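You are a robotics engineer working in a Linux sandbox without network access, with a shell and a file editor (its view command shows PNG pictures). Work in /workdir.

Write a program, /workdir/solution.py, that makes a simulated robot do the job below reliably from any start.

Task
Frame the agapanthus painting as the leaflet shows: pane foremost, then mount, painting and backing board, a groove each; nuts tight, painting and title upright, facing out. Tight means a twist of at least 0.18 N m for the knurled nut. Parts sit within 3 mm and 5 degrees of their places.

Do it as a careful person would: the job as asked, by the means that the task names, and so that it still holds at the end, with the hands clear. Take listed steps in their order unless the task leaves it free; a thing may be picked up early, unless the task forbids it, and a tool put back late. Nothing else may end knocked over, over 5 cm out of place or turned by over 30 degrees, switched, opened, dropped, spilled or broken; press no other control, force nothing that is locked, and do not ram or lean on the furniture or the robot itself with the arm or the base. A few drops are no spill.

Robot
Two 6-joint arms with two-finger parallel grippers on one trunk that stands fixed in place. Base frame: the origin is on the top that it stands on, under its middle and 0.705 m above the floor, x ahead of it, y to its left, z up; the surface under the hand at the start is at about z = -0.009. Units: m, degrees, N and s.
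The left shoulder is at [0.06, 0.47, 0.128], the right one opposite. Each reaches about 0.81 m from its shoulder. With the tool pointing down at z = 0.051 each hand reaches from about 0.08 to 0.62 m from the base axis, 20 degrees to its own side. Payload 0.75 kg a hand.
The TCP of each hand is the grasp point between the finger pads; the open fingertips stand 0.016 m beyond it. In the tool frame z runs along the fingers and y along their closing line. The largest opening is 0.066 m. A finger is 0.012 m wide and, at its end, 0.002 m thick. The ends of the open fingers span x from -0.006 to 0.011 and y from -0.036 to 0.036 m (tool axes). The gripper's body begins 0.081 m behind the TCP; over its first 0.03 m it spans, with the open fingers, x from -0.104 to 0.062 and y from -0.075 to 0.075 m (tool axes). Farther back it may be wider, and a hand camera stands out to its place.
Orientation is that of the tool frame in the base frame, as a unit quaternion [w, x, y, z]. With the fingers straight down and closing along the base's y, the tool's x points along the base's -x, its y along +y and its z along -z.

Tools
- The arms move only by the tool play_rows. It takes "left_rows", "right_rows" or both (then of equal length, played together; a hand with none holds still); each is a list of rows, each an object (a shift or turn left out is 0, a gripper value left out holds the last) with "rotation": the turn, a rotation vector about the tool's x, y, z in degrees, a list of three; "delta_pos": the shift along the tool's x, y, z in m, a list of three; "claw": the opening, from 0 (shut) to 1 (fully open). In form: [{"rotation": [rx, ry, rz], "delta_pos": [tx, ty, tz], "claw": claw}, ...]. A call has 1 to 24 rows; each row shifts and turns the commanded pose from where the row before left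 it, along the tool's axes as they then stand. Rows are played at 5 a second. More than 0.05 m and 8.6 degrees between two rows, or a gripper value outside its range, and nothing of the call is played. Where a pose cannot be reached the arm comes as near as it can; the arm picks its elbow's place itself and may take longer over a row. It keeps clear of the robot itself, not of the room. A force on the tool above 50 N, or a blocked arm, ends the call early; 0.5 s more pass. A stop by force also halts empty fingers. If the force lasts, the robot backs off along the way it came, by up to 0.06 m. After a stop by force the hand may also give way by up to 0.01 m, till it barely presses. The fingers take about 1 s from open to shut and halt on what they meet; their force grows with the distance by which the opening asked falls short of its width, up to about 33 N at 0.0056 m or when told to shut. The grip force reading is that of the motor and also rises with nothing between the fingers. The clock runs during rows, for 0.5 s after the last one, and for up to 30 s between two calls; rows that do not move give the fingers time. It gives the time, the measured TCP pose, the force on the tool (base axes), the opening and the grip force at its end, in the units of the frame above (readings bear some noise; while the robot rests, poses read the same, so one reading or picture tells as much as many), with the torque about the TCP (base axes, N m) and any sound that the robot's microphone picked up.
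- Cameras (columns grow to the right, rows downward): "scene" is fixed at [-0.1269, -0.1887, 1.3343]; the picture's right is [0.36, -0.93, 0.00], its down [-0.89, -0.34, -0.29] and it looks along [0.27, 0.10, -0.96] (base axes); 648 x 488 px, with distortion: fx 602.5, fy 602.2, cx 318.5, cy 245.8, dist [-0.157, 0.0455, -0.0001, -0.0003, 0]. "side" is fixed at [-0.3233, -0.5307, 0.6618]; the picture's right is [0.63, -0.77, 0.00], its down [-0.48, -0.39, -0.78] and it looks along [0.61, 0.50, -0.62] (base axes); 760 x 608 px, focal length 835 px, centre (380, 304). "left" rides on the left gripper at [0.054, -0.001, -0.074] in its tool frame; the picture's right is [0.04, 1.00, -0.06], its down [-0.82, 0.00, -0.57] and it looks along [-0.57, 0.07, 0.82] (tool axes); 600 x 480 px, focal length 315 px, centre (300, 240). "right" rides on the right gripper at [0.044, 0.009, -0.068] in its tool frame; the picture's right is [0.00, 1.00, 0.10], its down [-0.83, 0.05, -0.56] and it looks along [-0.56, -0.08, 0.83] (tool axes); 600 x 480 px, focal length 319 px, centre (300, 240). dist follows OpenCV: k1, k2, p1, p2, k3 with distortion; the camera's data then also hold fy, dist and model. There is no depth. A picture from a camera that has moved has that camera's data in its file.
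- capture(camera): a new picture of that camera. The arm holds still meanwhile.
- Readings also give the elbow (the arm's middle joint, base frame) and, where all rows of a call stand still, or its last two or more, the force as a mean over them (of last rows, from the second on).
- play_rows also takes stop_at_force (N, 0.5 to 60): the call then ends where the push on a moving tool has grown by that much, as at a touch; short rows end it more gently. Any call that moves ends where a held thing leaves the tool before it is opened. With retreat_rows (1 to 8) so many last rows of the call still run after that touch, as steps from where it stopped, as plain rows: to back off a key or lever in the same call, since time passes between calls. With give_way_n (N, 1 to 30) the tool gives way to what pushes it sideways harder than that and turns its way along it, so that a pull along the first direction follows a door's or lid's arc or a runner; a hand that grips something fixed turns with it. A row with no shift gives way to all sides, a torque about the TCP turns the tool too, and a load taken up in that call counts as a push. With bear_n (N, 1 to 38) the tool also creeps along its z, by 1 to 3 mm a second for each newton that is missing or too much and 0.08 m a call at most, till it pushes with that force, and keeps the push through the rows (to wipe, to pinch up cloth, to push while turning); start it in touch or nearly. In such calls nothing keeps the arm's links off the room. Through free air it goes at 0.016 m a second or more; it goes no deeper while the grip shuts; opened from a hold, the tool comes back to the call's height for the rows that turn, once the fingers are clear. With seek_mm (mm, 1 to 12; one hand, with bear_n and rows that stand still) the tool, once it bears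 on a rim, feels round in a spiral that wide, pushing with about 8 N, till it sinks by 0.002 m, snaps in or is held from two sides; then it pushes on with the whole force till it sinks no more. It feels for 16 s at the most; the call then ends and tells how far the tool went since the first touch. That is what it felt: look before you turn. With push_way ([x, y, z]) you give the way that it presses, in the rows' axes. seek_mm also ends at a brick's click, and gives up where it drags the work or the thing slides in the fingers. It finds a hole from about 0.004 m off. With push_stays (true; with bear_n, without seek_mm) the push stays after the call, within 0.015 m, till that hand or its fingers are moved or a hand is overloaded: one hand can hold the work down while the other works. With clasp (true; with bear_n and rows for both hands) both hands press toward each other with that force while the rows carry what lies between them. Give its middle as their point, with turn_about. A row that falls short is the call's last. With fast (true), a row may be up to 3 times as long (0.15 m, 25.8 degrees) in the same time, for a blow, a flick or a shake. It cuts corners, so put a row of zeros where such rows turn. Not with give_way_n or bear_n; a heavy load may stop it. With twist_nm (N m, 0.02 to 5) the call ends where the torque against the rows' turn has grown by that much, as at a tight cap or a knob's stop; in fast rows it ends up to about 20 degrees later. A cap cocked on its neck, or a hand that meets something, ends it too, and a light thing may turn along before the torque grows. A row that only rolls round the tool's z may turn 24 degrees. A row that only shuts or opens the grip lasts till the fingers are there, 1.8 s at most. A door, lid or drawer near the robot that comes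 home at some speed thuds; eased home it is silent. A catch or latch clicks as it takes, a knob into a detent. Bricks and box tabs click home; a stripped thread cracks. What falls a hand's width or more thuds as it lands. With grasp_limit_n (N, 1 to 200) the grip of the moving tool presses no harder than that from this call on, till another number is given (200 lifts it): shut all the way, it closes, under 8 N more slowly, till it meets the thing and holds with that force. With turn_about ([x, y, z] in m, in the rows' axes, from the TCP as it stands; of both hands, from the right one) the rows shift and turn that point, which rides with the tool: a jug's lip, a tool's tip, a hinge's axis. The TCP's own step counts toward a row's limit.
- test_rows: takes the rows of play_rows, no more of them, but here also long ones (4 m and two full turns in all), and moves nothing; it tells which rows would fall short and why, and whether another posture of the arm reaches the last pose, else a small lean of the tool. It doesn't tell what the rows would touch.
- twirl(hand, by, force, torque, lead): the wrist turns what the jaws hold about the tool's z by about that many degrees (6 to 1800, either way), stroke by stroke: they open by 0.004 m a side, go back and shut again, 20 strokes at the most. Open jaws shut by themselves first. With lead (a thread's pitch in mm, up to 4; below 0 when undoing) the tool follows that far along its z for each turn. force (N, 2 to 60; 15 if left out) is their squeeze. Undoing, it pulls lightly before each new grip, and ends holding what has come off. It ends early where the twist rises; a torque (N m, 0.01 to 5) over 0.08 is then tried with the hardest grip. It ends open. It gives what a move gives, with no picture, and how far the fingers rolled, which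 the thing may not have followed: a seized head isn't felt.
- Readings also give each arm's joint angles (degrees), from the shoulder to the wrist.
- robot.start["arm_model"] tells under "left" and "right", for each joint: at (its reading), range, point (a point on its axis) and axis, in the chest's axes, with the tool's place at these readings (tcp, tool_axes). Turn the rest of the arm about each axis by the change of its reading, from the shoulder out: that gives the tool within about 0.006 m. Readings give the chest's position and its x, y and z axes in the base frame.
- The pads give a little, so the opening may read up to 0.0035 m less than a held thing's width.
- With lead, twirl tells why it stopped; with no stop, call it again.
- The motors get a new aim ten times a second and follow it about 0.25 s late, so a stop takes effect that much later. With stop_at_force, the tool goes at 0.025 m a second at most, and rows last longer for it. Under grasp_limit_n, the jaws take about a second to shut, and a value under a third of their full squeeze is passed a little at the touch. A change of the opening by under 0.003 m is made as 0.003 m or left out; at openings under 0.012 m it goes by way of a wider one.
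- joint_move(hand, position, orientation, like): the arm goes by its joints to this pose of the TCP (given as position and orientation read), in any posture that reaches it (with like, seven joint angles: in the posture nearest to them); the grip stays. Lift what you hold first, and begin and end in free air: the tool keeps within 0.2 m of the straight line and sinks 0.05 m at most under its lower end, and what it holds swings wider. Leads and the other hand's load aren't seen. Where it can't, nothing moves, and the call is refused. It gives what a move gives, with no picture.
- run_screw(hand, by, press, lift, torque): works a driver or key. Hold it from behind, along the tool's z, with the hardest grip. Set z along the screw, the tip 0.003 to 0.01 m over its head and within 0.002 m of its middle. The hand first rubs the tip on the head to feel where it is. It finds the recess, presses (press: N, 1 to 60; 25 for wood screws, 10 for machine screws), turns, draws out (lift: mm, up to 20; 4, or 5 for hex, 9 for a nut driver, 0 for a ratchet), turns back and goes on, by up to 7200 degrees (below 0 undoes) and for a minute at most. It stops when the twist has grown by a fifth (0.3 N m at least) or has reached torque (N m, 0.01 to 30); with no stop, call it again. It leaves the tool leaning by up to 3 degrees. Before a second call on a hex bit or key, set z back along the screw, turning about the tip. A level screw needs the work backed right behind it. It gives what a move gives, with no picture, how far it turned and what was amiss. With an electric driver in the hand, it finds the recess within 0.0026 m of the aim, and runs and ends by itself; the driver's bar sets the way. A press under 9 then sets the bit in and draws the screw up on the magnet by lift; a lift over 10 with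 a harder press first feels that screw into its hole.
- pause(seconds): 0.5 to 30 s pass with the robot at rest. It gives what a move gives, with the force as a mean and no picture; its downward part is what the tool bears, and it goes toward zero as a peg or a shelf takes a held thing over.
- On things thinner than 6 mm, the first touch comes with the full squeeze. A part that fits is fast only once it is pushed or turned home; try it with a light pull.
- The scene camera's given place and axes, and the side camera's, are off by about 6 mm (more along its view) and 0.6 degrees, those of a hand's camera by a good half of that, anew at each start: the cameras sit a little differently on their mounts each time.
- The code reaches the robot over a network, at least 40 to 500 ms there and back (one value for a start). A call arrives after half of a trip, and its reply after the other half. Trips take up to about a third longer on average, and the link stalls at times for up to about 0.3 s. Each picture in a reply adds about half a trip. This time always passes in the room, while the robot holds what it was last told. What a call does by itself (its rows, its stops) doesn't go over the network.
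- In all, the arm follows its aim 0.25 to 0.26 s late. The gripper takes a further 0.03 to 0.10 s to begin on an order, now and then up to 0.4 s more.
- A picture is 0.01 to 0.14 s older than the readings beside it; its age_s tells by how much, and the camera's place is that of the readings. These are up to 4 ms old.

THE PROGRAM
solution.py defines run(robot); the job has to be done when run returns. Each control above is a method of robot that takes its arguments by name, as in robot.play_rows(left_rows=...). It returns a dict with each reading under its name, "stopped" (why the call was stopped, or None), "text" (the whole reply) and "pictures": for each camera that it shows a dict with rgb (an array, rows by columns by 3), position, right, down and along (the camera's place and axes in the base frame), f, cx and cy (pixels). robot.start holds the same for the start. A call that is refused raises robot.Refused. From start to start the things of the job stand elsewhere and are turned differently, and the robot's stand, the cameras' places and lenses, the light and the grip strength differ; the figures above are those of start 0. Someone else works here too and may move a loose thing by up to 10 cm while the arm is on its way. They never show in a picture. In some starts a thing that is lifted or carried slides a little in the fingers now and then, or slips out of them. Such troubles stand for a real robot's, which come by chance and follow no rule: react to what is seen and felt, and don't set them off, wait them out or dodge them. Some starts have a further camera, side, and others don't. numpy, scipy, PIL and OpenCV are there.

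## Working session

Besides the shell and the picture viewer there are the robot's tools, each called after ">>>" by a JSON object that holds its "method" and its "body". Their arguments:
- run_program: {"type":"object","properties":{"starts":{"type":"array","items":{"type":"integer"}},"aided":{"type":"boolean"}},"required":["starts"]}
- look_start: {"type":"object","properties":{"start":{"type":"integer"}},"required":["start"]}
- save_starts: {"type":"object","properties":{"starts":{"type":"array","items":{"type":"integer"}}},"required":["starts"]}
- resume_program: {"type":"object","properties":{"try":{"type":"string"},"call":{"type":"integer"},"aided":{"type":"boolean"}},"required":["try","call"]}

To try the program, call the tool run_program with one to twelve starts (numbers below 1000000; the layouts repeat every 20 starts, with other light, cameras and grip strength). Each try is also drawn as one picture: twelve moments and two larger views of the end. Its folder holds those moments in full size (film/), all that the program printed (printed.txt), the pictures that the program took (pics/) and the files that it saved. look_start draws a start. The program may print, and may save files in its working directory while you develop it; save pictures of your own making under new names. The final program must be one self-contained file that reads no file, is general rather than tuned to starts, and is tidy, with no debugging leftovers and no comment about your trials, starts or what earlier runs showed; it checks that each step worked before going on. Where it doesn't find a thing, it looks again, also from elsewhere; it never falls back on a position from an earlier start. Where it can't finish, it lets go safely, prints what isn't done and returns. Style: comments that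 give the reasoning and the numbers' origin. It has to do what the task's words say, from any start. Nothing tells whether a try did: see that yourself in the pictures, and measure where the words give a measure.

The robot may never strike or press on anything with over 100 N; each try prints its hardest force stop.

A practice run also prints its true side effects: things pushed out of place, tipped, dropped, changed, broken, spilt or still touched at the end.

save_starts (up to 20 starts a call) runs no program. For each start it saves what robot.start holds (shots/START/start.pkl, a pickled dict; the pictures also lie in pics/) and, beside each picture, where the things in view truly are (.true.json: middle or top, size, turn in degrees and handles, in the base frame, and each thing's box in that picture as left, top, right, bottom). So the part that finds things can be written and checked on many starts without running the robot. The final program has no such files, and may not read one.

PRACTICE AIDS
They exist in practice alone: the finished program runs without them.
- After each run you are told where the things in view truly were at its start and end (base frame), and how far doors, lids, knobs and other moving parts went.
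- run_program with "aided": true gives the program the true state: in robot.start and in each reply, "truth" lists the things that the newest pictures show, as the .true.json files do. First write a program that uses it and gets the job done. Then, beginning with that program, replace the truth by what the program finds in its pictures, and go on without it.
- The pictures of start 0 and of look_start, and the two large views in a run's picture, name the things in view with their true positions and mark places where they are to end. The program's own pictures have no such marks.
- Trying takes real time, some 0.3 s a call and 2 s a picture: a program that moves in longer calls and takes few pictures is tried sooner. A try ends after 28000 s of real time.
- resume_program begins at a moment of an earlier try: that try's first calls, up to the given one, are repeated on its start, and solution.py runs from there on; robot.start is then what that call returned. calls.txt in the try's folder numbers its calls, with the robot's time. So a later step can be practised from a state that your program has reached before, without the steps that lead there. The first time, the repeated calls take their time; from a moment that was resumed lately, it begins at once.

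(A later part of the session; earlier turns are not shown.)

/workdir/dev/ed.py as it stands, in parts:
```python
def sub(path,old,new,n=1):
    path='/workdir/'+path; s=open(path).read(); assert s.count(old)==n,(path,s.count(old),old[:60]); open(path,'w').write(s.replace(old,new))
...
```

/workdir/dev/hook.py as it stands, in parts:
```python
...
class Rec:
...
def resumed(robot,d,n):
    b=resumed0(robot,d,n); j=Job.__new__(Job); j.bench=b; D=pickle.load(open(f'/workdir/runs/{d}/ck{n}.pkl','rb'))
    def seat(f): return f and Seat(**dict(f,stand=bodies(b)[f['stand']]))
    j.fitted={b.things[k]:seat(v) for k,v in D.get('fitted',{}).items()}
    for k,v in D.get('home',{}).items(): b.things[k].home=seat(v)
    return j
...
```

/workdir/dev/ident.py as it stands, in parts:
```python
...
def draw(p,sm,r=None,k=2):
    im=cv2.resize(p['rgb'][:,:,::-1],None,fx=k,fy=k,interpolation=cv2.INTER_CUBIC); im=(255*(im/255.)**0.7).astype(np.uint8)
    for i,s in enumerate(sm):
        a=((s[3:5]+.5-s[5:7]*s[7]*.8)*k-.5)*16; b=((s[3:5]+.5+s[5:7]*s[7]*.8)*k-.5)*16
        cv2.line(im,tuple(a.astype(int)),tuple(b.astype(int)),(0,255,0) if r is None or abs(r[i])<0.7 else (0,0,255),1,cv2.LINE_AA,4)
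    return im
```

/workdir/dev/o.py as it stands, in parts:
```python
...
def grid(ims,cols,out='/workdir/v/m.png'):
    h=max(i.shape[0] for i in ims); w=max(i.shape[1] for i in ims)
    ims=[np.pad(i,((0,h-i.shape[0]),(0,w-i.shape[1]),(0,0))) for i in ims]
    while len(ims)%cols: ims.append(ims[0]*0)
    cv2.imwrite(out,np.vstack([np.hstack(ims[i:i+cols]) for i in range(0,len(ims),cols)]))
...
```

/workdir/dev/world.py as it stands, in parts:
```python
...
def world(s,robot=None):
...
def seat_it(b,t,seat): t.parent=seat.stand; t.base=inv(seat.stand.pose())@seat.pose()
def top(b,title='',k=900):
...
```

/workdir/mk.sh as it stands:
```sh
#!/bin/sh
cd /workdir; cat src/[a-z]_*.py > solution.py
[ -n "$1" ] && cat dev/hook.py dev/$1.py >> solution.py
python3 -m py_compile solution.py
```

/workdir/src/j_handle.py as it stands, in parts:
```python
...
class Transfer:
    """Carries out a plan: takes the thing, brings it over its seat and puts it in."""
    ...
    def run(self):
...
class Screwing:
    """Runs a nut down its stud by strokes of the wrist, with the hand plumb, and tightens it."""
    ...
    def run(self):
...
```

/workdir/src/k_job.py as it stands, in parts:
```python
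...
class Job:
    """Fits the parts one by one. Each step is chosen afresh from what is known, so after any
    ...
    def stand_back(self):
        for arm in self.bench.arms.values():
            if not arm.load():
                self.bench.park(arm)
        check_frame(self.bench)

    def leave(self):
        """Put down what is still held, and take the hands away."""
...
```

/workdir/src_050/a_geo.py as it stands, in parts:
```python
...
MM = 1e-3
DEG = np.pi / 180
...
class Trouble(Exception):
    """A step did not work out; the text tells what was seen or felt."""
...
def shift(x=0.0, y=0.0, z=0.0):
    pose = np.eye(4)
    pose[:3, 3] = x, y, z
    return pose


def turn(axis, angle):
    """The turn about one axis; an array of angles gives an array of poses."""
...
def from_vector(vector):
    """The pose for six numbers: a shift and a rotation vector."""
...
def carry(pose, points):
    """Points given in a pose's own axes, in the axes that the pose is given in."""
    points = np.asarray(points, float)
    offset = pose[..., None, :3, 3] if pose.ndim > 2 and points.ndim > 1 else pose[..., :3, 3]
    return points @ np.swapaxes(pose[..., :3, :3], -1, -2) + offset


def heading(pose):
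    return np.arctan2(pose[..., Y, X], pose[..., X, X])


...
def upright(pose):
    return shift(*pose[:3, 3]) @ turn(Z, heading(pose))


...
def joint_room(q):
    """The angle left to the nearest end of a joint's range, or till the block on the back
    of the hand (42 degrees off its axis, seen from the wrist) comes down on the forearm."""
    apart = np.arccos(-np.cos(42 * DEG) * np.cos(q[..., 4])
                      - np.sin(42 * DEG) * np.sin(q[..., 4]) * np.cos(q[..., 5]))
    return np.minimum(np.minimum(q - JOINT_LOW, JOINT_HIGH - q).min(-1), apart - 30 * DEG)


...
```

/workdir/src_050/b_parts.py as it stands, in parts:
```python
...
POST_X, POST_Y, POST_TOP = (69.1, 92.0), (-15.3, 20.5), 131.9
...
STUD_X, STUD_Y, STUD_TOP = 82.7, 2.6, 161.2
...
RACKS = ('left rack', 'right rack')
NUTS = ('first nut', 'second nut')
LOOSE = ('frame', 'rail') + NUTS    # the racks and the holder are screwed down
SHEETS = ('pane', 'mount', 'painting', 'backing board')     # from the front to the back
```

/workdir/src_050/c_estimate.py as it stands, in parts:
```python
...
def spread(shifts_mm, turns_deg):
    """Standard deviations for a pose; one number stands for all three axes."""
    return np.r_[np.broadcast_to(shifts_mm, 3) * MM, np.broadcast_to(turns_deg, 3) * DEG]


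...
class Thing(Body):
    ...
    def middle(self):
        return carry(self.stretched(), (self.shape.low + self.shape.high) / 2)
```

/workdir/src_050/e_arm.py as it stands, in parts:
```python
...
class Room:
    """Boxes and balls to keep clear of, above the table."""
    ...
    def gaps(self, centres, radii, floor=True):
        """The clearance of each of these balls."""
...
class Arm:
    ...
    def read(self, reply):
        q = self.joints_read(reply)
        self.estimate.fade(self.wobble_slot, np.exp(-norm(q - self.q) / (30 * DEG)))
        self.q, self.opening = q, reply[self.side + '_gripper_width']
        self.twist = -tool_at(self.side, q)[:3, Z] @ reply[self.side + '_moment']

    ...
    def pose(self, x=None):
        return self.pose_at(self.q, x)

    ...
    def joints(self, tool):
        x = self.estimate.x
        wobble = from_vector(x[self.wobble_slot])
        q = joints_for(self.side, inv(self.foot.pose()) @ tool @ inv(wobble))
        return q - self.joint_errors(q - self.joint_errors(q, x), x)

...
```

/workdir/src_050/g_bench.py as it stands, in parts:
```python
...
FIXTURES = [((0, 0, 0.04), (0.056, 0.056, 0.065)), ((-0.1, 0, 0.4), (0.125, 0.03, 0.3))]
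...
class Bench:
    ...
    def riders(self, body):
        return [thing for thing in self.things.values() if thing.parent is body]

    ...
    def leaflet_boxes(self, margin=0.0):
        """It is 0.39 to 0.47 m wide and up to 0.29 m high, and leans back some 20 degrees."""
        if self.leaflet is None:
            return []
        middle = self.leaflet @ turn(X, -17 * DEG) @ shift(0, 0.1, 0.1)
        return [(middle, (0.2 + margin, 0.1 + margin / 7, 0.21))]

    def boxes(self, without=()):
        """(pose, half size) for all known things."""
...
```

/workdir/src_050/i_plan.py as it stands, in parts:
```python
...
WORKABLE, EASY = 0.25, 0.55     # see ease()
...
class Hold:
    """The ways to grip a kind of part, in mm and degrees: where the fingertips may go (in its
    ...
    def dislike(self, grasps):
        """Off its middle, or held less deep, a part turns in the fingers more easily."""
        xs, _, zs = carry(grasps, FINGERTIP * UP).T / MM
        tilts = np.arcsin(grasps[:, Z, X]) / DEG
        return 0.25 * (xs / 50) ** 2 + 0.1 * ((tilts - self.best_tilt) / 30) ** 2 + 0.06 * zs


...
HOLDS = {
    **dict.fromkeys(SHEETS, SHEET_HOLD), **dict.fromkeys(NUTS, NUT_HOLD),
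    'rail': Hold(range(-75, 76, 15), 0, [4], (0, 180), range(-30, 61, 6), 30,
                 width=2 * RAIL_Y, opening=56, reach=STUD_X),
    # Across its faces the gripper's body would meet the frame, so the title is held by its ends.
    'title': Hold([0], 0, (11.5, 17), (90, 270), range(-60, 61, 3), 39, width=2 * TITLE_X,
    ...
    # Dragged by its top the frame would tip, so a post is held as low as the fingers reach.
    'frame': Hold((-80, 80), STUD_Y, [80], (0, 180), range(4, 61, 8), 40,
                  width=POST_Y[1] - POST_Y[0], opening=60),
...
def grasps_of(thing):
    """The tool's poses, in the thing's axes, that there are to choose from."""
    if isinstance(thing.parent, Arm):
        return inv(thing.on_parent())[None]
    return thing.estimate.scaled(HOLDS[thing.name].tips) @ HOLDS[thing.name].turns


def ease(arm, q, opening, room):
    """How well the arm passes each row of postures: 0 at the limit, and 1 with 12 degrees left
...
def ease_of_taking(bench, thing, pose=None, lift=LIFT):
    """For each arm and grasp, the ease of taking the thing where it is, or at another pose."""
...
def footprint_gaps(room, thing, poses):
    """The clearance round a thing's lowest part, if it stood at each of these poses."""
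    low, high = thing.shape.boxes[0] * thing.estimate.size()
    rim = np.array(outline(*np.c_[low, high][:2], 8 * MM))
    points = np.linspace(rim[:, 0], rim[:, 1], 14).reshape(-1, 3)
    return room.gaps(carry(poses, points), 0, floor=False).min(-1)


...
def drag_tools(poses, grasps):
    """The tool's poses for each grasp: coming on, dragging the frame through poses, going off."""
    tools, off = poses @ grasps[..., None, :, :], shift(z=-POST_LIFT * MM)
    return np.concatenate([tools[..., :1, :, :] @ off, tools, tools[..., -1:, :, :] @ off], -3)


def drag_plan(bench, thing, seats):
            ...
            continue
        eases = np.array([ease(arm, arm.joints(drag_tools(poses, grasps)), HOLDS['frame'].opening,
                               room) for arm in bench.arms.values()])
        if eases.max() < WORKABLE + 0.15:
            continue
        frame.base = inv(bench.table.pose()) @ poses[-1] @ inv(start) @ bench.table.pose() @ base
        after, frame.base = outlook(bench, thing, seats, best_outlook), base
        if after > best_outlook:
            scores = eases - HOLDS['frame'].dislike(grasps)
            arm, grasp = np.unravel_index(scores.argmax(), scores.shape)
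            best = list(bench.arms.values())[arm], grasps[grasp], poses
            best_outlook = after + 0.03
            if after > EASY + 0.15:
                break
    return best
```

```bash
cd /workdir && cat > dev/synth.py <<'EOF'
"""offline planning on made-up layouts, with the real Job logic and teleporting actions"""
exec(open('/workdir/dev/world.py').read())
import builtins
def P(T): return '(%.0f %.0f %.0f)'%(T[0,3]/MM,T[1,3]/MM,heading(T)/DEG)
def synth(seed):
    r=np.random.default_rng(seed); b=world(seed%20); T=b.things
    while True:
        M=shift(.33+r.uniform(-.05,.05),r.uniform(-.06,.06))@turn(Z,r.uniform(-4,4)*DEG)@shift(-.33)
        m=carry(M,T['mount'].middle())
        if .2<m[0]<.38 and -.31<m[1]<-.09: break
    for n in RACKS+('holder','frame'): T[n].base=M@T[n].base
    b.leaflet=M@b.leaflet
    if r.random()<.3:
        p,k=T['pane'],T['backing board']; p.parent,p.base,k.parent,k.base=k.parent,k.base,p.parent,p.base
    for n in LOOSE: T[n].parent=None
    F=T['frame'].base; far=r.random()<.25
    def place(n,draw,gap):
        room=Room([(shift(*m),h) for m,h in FIXTURES[:4]]+b.leaflet_boxes()+b.boxes(),[],-1)
        for i in range(3000):
            base=draw()
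            if footprint_gaps(room,T[n],b.table.pose()@base)>gap*MM and room.gaps(base[:3,3],0,floor=False)>0: break
        T[n].parent,T[n].base=b.table,base
    anywhere=lambda lo,hi:(lambda:shift(*r.uniform(lo,hi))@turn(Z,r.uniform(-np.pi,np.pi)))
    place('frame',anywhere((.15,-.25),(.48,.3)) if far else lambda:shift(*r.uniform(-.05,.05,2))@F@turn(Z,r.uniform(-25,25)*DEG+np.pi*(r.random()<.3)),3)
    place('rail',anywhere((.05,-.25),(.42,.3)),10)
    for n in NUTS: place(n,anywhere((.04,-.33),(.58,.45)),10)
    return b
def one(s,keep=False):
    global print,drag_frame
    b=synth(s); out=['%3d %s'%(s,P(b.frame.pose()))]; t0=time.process_time(); r=np.random.default_rng(s)
    j=Job.__new__(Job); j.bench=b; j.fitted={}
    Job.stand_back=lambda j:None
    def trun(t):
        seat_it(b,t.thing,t.seat); out.append('%s:%s%.1f%s'%(t.thing.name[:3],t.arm.side[0],t.e,'' if t.seat.stand is b.frame else 'R'))
    init=Transfer.__init__
    def tinit(t,p): init(t,p); t.e=p.ease
    Transfer.__init__=tinit; Transfer.run=trun
    def srun(s):
        if len(s.stroke)<10: raise Trouble('no turn')
    Screwing.run=srun
    def drag_frame(a,g,poses): b.frame.base=inv(b.table.pose())@poses[-1]@from_vector(r.normal(size=6)*spread((2,2,0),(0,0,.7))); out.append('DRAG'+P(poses[-1]))
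    def rec(b,t,seats): t.parent=b.table
    globals()['recover']=rec; globals()['survey']=lambda b:None
    print=lambda *a:out.append('!')
    try: j.run()
    except Trouble as e: out.append('FAIL '+str(e))
    print=builtins.print; Transfer.__init__=init
    line=' '.join(out)+' %.0fs'%(time.process_time()-t0)
    if 'FAIL' in line: cv2.imwrite('/workdir/v/s%d.png'%s,top(b,str(s),450))
    return (line,b) if keep else line
if sys.argv[0].endswith('synth.py'):
    import multiprocessing as mp
    S=range(*map(int,sys.argv[1].split(':'))) if ':' in sys.argv[1] else map(int,sys.argv[1:])
    for l in mp.Pool(2).imap_unordered(one,S): print(l,flush=True)
EOF
OMP_NUM_THREADS=1 timeout 3400 python3 dev/synth.py 0:120 > dev/synth.out 2>&1; wc -l dev/synth.out; grep -c FAIL dev/synth.out
```

```text
Still running in the background as job /tmp/bash_jobs.1000/8bec27bca8cb (pid 17116).
```

```bash
cd /workdir && sleep 500; wc -l dev/synth.out; grep -c DRAG dev/synth.out; grep FAIL dev/synth.out | cut -c1-220
```

```text
80 dev/synth.out
55
 12 (288 -1 -11) pan:l1.0 mou:r1.0 pai:l0.7 bac:r0.7 rai:l0.9 DRAG(285 -15 -9) fir:l1.0 ! ! ! ! ! FAIL the second nut could not be fitted 267s
 11 (192 7 -80) pan:l1.0 mou:r1.0 pai:l0.8 bac:r0.9 rai:l1.0 sec:r1.0 ! ! ! ! ! FAIL the first nut could not be fitted 430s
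 16 (304 24 -107) pan:l1.0 mou:r1.0 pai:l0.7 bac:r0.6 rai:l0.9 fir:l1.0 ! ! ! ! ! FAIL the second nut could not be fitted 145s
 19 (428 163 -121) pan:l1.0 mou:l1.0 pai:l0.8 bac:l0.8 rai:l1.0 fir:l1.0 ! ! ! ! ! FAIL the second nut could not be fitted 163s
 30 (396 -31 -127) pan:l0.2 mou:r1.0 pai:l1.0R pai:r0.9 bac:r0.9 rai:r1.0 fir:r1.0 ! ! ! ! ! FAIL the first nut could not be fitted 19s
 26 (202 138 160) pan:l1.0 mou:l0.9 pai:l0.7 DRAG(198 95 142) bac:r0.7 rai:l1.0 fir:l0.9 ! ! ! ! ! FAIL the second nut could not be fitted 515s
 56 (322 -4 -96) pan:l1.0 mou:r1.0 pai:l0.7 bac:r0.7 rai:l0.9 fir:l1.0 ! ! ! ! ! FAIL the second nut could not be fitted 122s
 65 (416 288 -99) pan:l1.0 mou:l1.0 pai:l0.7 bac:l0.6 rai:l0.9 fir:r1.0R fir:l1.0 ! ! ! ! ! FAIL the second nut could not be fitted 123s
```

```bash
cd /workdir && cat > dev/s2.py <<'EOF'
import sys; A=sys.argv[1:]
exec(open('/workdir/dev/synth.py').read())
ims=[]
for s in map(int,A):
    b=synth(s); ims.append(cv2.imread('v/s%d.png'%s)[10:330,20:480])
    for n in SHEETS+('rail',): b.things[n].parent=None
    print(s,[((b.things[n].middle()[:2]/MM).round().tolist(),round(ease_of_taking(b,b.things[n]).max(),2),round(-carry(inv(b.leaflet),b.things[n].middle())[1]/MM)) for n in NUTS])
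grid(ims,4)
EOF
OMP_NUM_THREADS=1 python3 dev/s2.py 12 11 16 19 30 26 56 65 | sed 's/np.float64//g'
```

```text
12 [([534.0, 239.0], (1.0), -133), ([424.0, 88.0], (-0.01), -6)]
11 [([527.0, -161.0], (-0.04), -46), ([49.0, -205.0], (1.0), 432)]
16 [([81.0, 239.0], (1.0), 394), ([473.0, -214.0], (-0.0), -65)]
19 [([88.0, 264.0], (1.0), 452), ([555.0, -43.0], (-0.02), -13)]
30 [([101.0, -212.0], (1.0), 434), ([135.0, 315.0], (1.0), 430)]
26 [([222.0, 375.0], (1.0), 201), ([535.0, 239.0], (-0.48), -95)]
56 [([449.0, 321.0], (1.0), 20), ([565.0, -257.0], (-0.0), -117)]
65 [([151.0, -282.0], (1.0), 246), ([565.0, 180.0], (-0.12), -115)]
```

View /workdir/v/m.png

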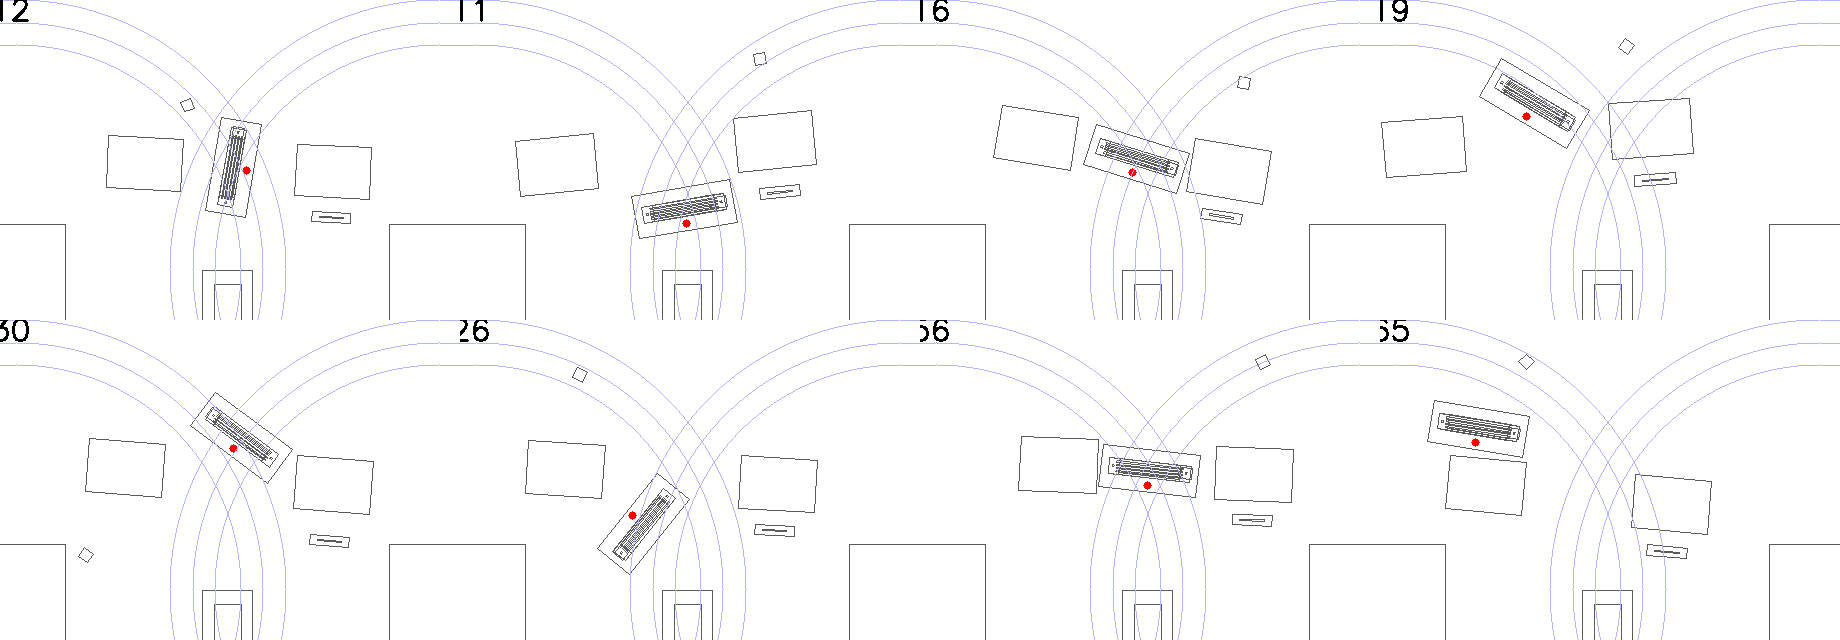

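```bash
cd /workdir && cat > dev/s3.py <<'EOF'
import sys; A=sys.argv[1:]
exec(open('/workdir/dev/synth.py').read())
for s in map(int,A):
    line,b=one(s,True); frame=b.frame
    room=b.room(without=[frame]+b.riders(frame)); start=upright(frame.pose()); G=grasps_of(frame)
    print(s,P(b.leaflet),'gap',footprint_gaps(room,frame,start)/MM)
    for arm in b.arms.values():
        q=arm.joints(drag_tools(start[None],G)); print(arm.side,ease(arm,q,HOLDS['frame'].opening,room).reshape(4,-1).round(1).tolist(),(joint_room(q).min(1)/DEG).reshape(4,-1).max(1).round())
    print((G[:, X, Z] * G[:, X, 3] < 0).reshape(4,-1)[:,0])
EOF
OMP_NUM_THREADS=1 python3 dev/s3.py 30; wc -l dev/synth.out; grep FAIL dev/synth.out | tail -n +9 | cut -c1-220
```

```text
30 (546 -22 -93) gap 18.428350791827192
left [[-1.9, -1.6, -1.4, -1.2, -0.8, 0.1, -0.4, -1.0], [-2.2, -2.4, -2.7, -3.0, -3.3, -3.5, -3.8, -4.0], [-3.3, -2.7, -2.2, -1.7, -1.3, 0.2, 0.9, 0.9], [-4.0, -4.6, -5.1, -5.7, -6.3, -6.8, -7.2, -7.6]] [  8. -26.  11. -47.]
right [[-4.2, -5.5, -6.8, -8.1, -9.0, -10.3, -11.3, -12.1], [-2.7, -1.4, -0.7, -0.6, -0.6, -0.5, -0.3, -0.6], [1.0, 0.8, -9.0, -2.5, -3.4, -4.2, -5.0, -9.0], [-0.7, -0.6, -0.6, -0.6, -0.5, -0.3, -9.0, -0.6]] [-50.  -3.  26.  -4.]
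[ True False False  True]
82 dev/synth.out
```

```bash
cd /workdir && pkill -f synth.py; python3 - <<'EOF'
exec(open('dev/ed.py').read())
sub('src/i_plan.py',"(0, 180), range(4, 61, 8), 40,","(0, 180), range(-28, 61, 8), 40,")
sub('src/i_plan.py',"scores = eases - HOLDS['frame'].dislike(grasps)","scores = eases + (eases > WORKABLE) - HOLDS['frame'].dislike(grasps)")
sub('dev/synth.py',"and room.gaps(base[:3,3],0,floor=False)>0: break","and room.gaps(base[:3,3],0,floor=False)>0 and Room(b.leaflet_boxes(.03),[],-1).gaps(base[:3,3],0)>.06: break")
EOF
cat dev/t_drag.py | head -20; cat > dev/t_x.py <<'EOF'
def run(robot):
    j=resumed(robot,'046_start231',525); b=j.bench
    HOLDS['frame']=Hold((-80, 80), STUD_Y, [80], (0, 180), range(-28, 0, 8), 40, width=POST_Y[1] - POST_Y[0], opening=60)
    try:
        for k,(mv,tl) in enumerate((((0,-.03,5),-4),((0,-.03,-8),-28))):
            j.stand_back(); frame=b.frame; start=upright(frame.pose()); G=grasps_of(frame); G=G[(G[:, X, Z] * G[:, X, 3] < 0)&(np.abs(np.arcsin(G[:,Z,X])/DEG-tl)<1)]
            poses=np.array([start@shift(s*mv[0],s*mv[1])@turn(Z,s*mv[2]*DEG) for s in np.linspace(0,1,9)]); room=b.room(without=[frame]+b.riders(frame))
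            E=np.array([ease(a,a.joints(drag_tools(poses,G)),.06,room) for a in b.arms.values()]); print(E)
            a,g=np.unravel_index(E.argmax(),E.shape)
            if E.max()>.2: drag_frame(list(b.arms.values())[a],G[g],poses)
    except Exception: print(traceback.format_exc()[-600:])
    j.leave()
EOF
./mk.sh t_x; (OMP_NUM_THREADS=1 nohup python3 dev/synth.py 30 $(seq 80 200) > dev/synth.out 2>&1 &)
```

```text
def run(robot):
    b=resumed(robot,'016_start34',255); fr=b.frame
    def see(tag):
        R.capture(camera='scene'); LOG(tag,to_vector(inv(start)@a.pose()@inv(g))/spread(1,1),'F',R.last[a.side+'_ft_force'],'w %.1f'%(a.opening/MM),TR('standing'))
    try:
        a=b.arms['left']; b.park(b.arms['right'])
        G=grasps_of(fr); G=G[(G[:,X,Z]*G[:,X,3]<0)&(G[:,X,3]<0)]; g=G[3]; start=upright(fr.pose())
        b.go(a,a.joints(start@g@shift(z=-.1)),.06); b.look(a.side); start=upright(fr.pose())
        a.glide(start@g); a.settle(start@g,spread(1,1)); see('before'); a.grip(0); see('gripped')
        for x,y,yaw in ((0,-20,0),(0,-40,0),(0,-20,0),(0,0,0),(0,0,-10),(0,0,0),(0,-30,10),(0,-30,0),(-20,-30,0)):
            a.glide(start@shift(x*MM,y*MM)@turn(Z,yaw*DEG)@g,4*MM,learn=False); see('%d %d %d'%(x,y,yaw))
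        a.grip(.06); see('open')
    except Trouble as e: print(e)
```

>>> {"method": "resume_program", "body": {"try": "046_start231", "call": 525, "aided": true}}

```text
start 231: the program ran to its end; ended at 1106 s after 54 calls; force stops 0; side effects: none; picture: runs/051_start231/film.png
truly, at the start (base frame, m): standing frame middle [0.42, 0.03, 0.084], turned -85.0 degrees; acrylic pane middle [0.42, -0.191, 0.059], turned -85.0 degrees; blue window mount middle [0.334, -0.199, 0.06], turned -85.0 degrees; agapanthus painting middle [0.377, 0.294, 0.059], turned -85.0 degrees; backing board middle [0.288, 0.286, 0.059], turned -85.0 degrees; top rail middle [0.171, 0.018, 0.008], turned -161.0 degrees; title plate middle [0.265, -0.205, 0.015], turned -85.0 degrees; knurled nut middle [0.232, 0.139, 0.008], turned -132.0 degrees; knurled nut middle [0.176, -0.294, 0.008], turned -117.0 degrees; framing leaflet middle [0.623, 0.082, 0.134], turned -90.0 degrees
truly, at the end (base frame, m): standing frame middle [0.317, 0.027, 0.084], turned -102.0 degrees; acrylic pane middle [0.309, 0.029, 0.088], turned -102.0 degrees; blue window mount middle [0.316, 0.027, 0.088], turned -102.0 degrees; agapanthus painting middle [0.323, 0.025, 0.088], turned -102.0 degrees; backing board middle [0.33, 0.024, 0.088], turned -102.0 degrees; top rail middle [0.32, 0.026, 0.149], turned -102.0 degrees; title plate middle [0.265, -0.205, 0.015], turned -85.0 degrees; knurled nut middle [0.232, 0.139, 0.008], turned -132.0 degrees; knurled nut middle [0.302, -0.054, 0.168], turned 0.0 degrees
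[[ 1.  -3.2]
 [-5.1  1. ]]
[[ 1. -6.]
 [-9.  1.]]
```

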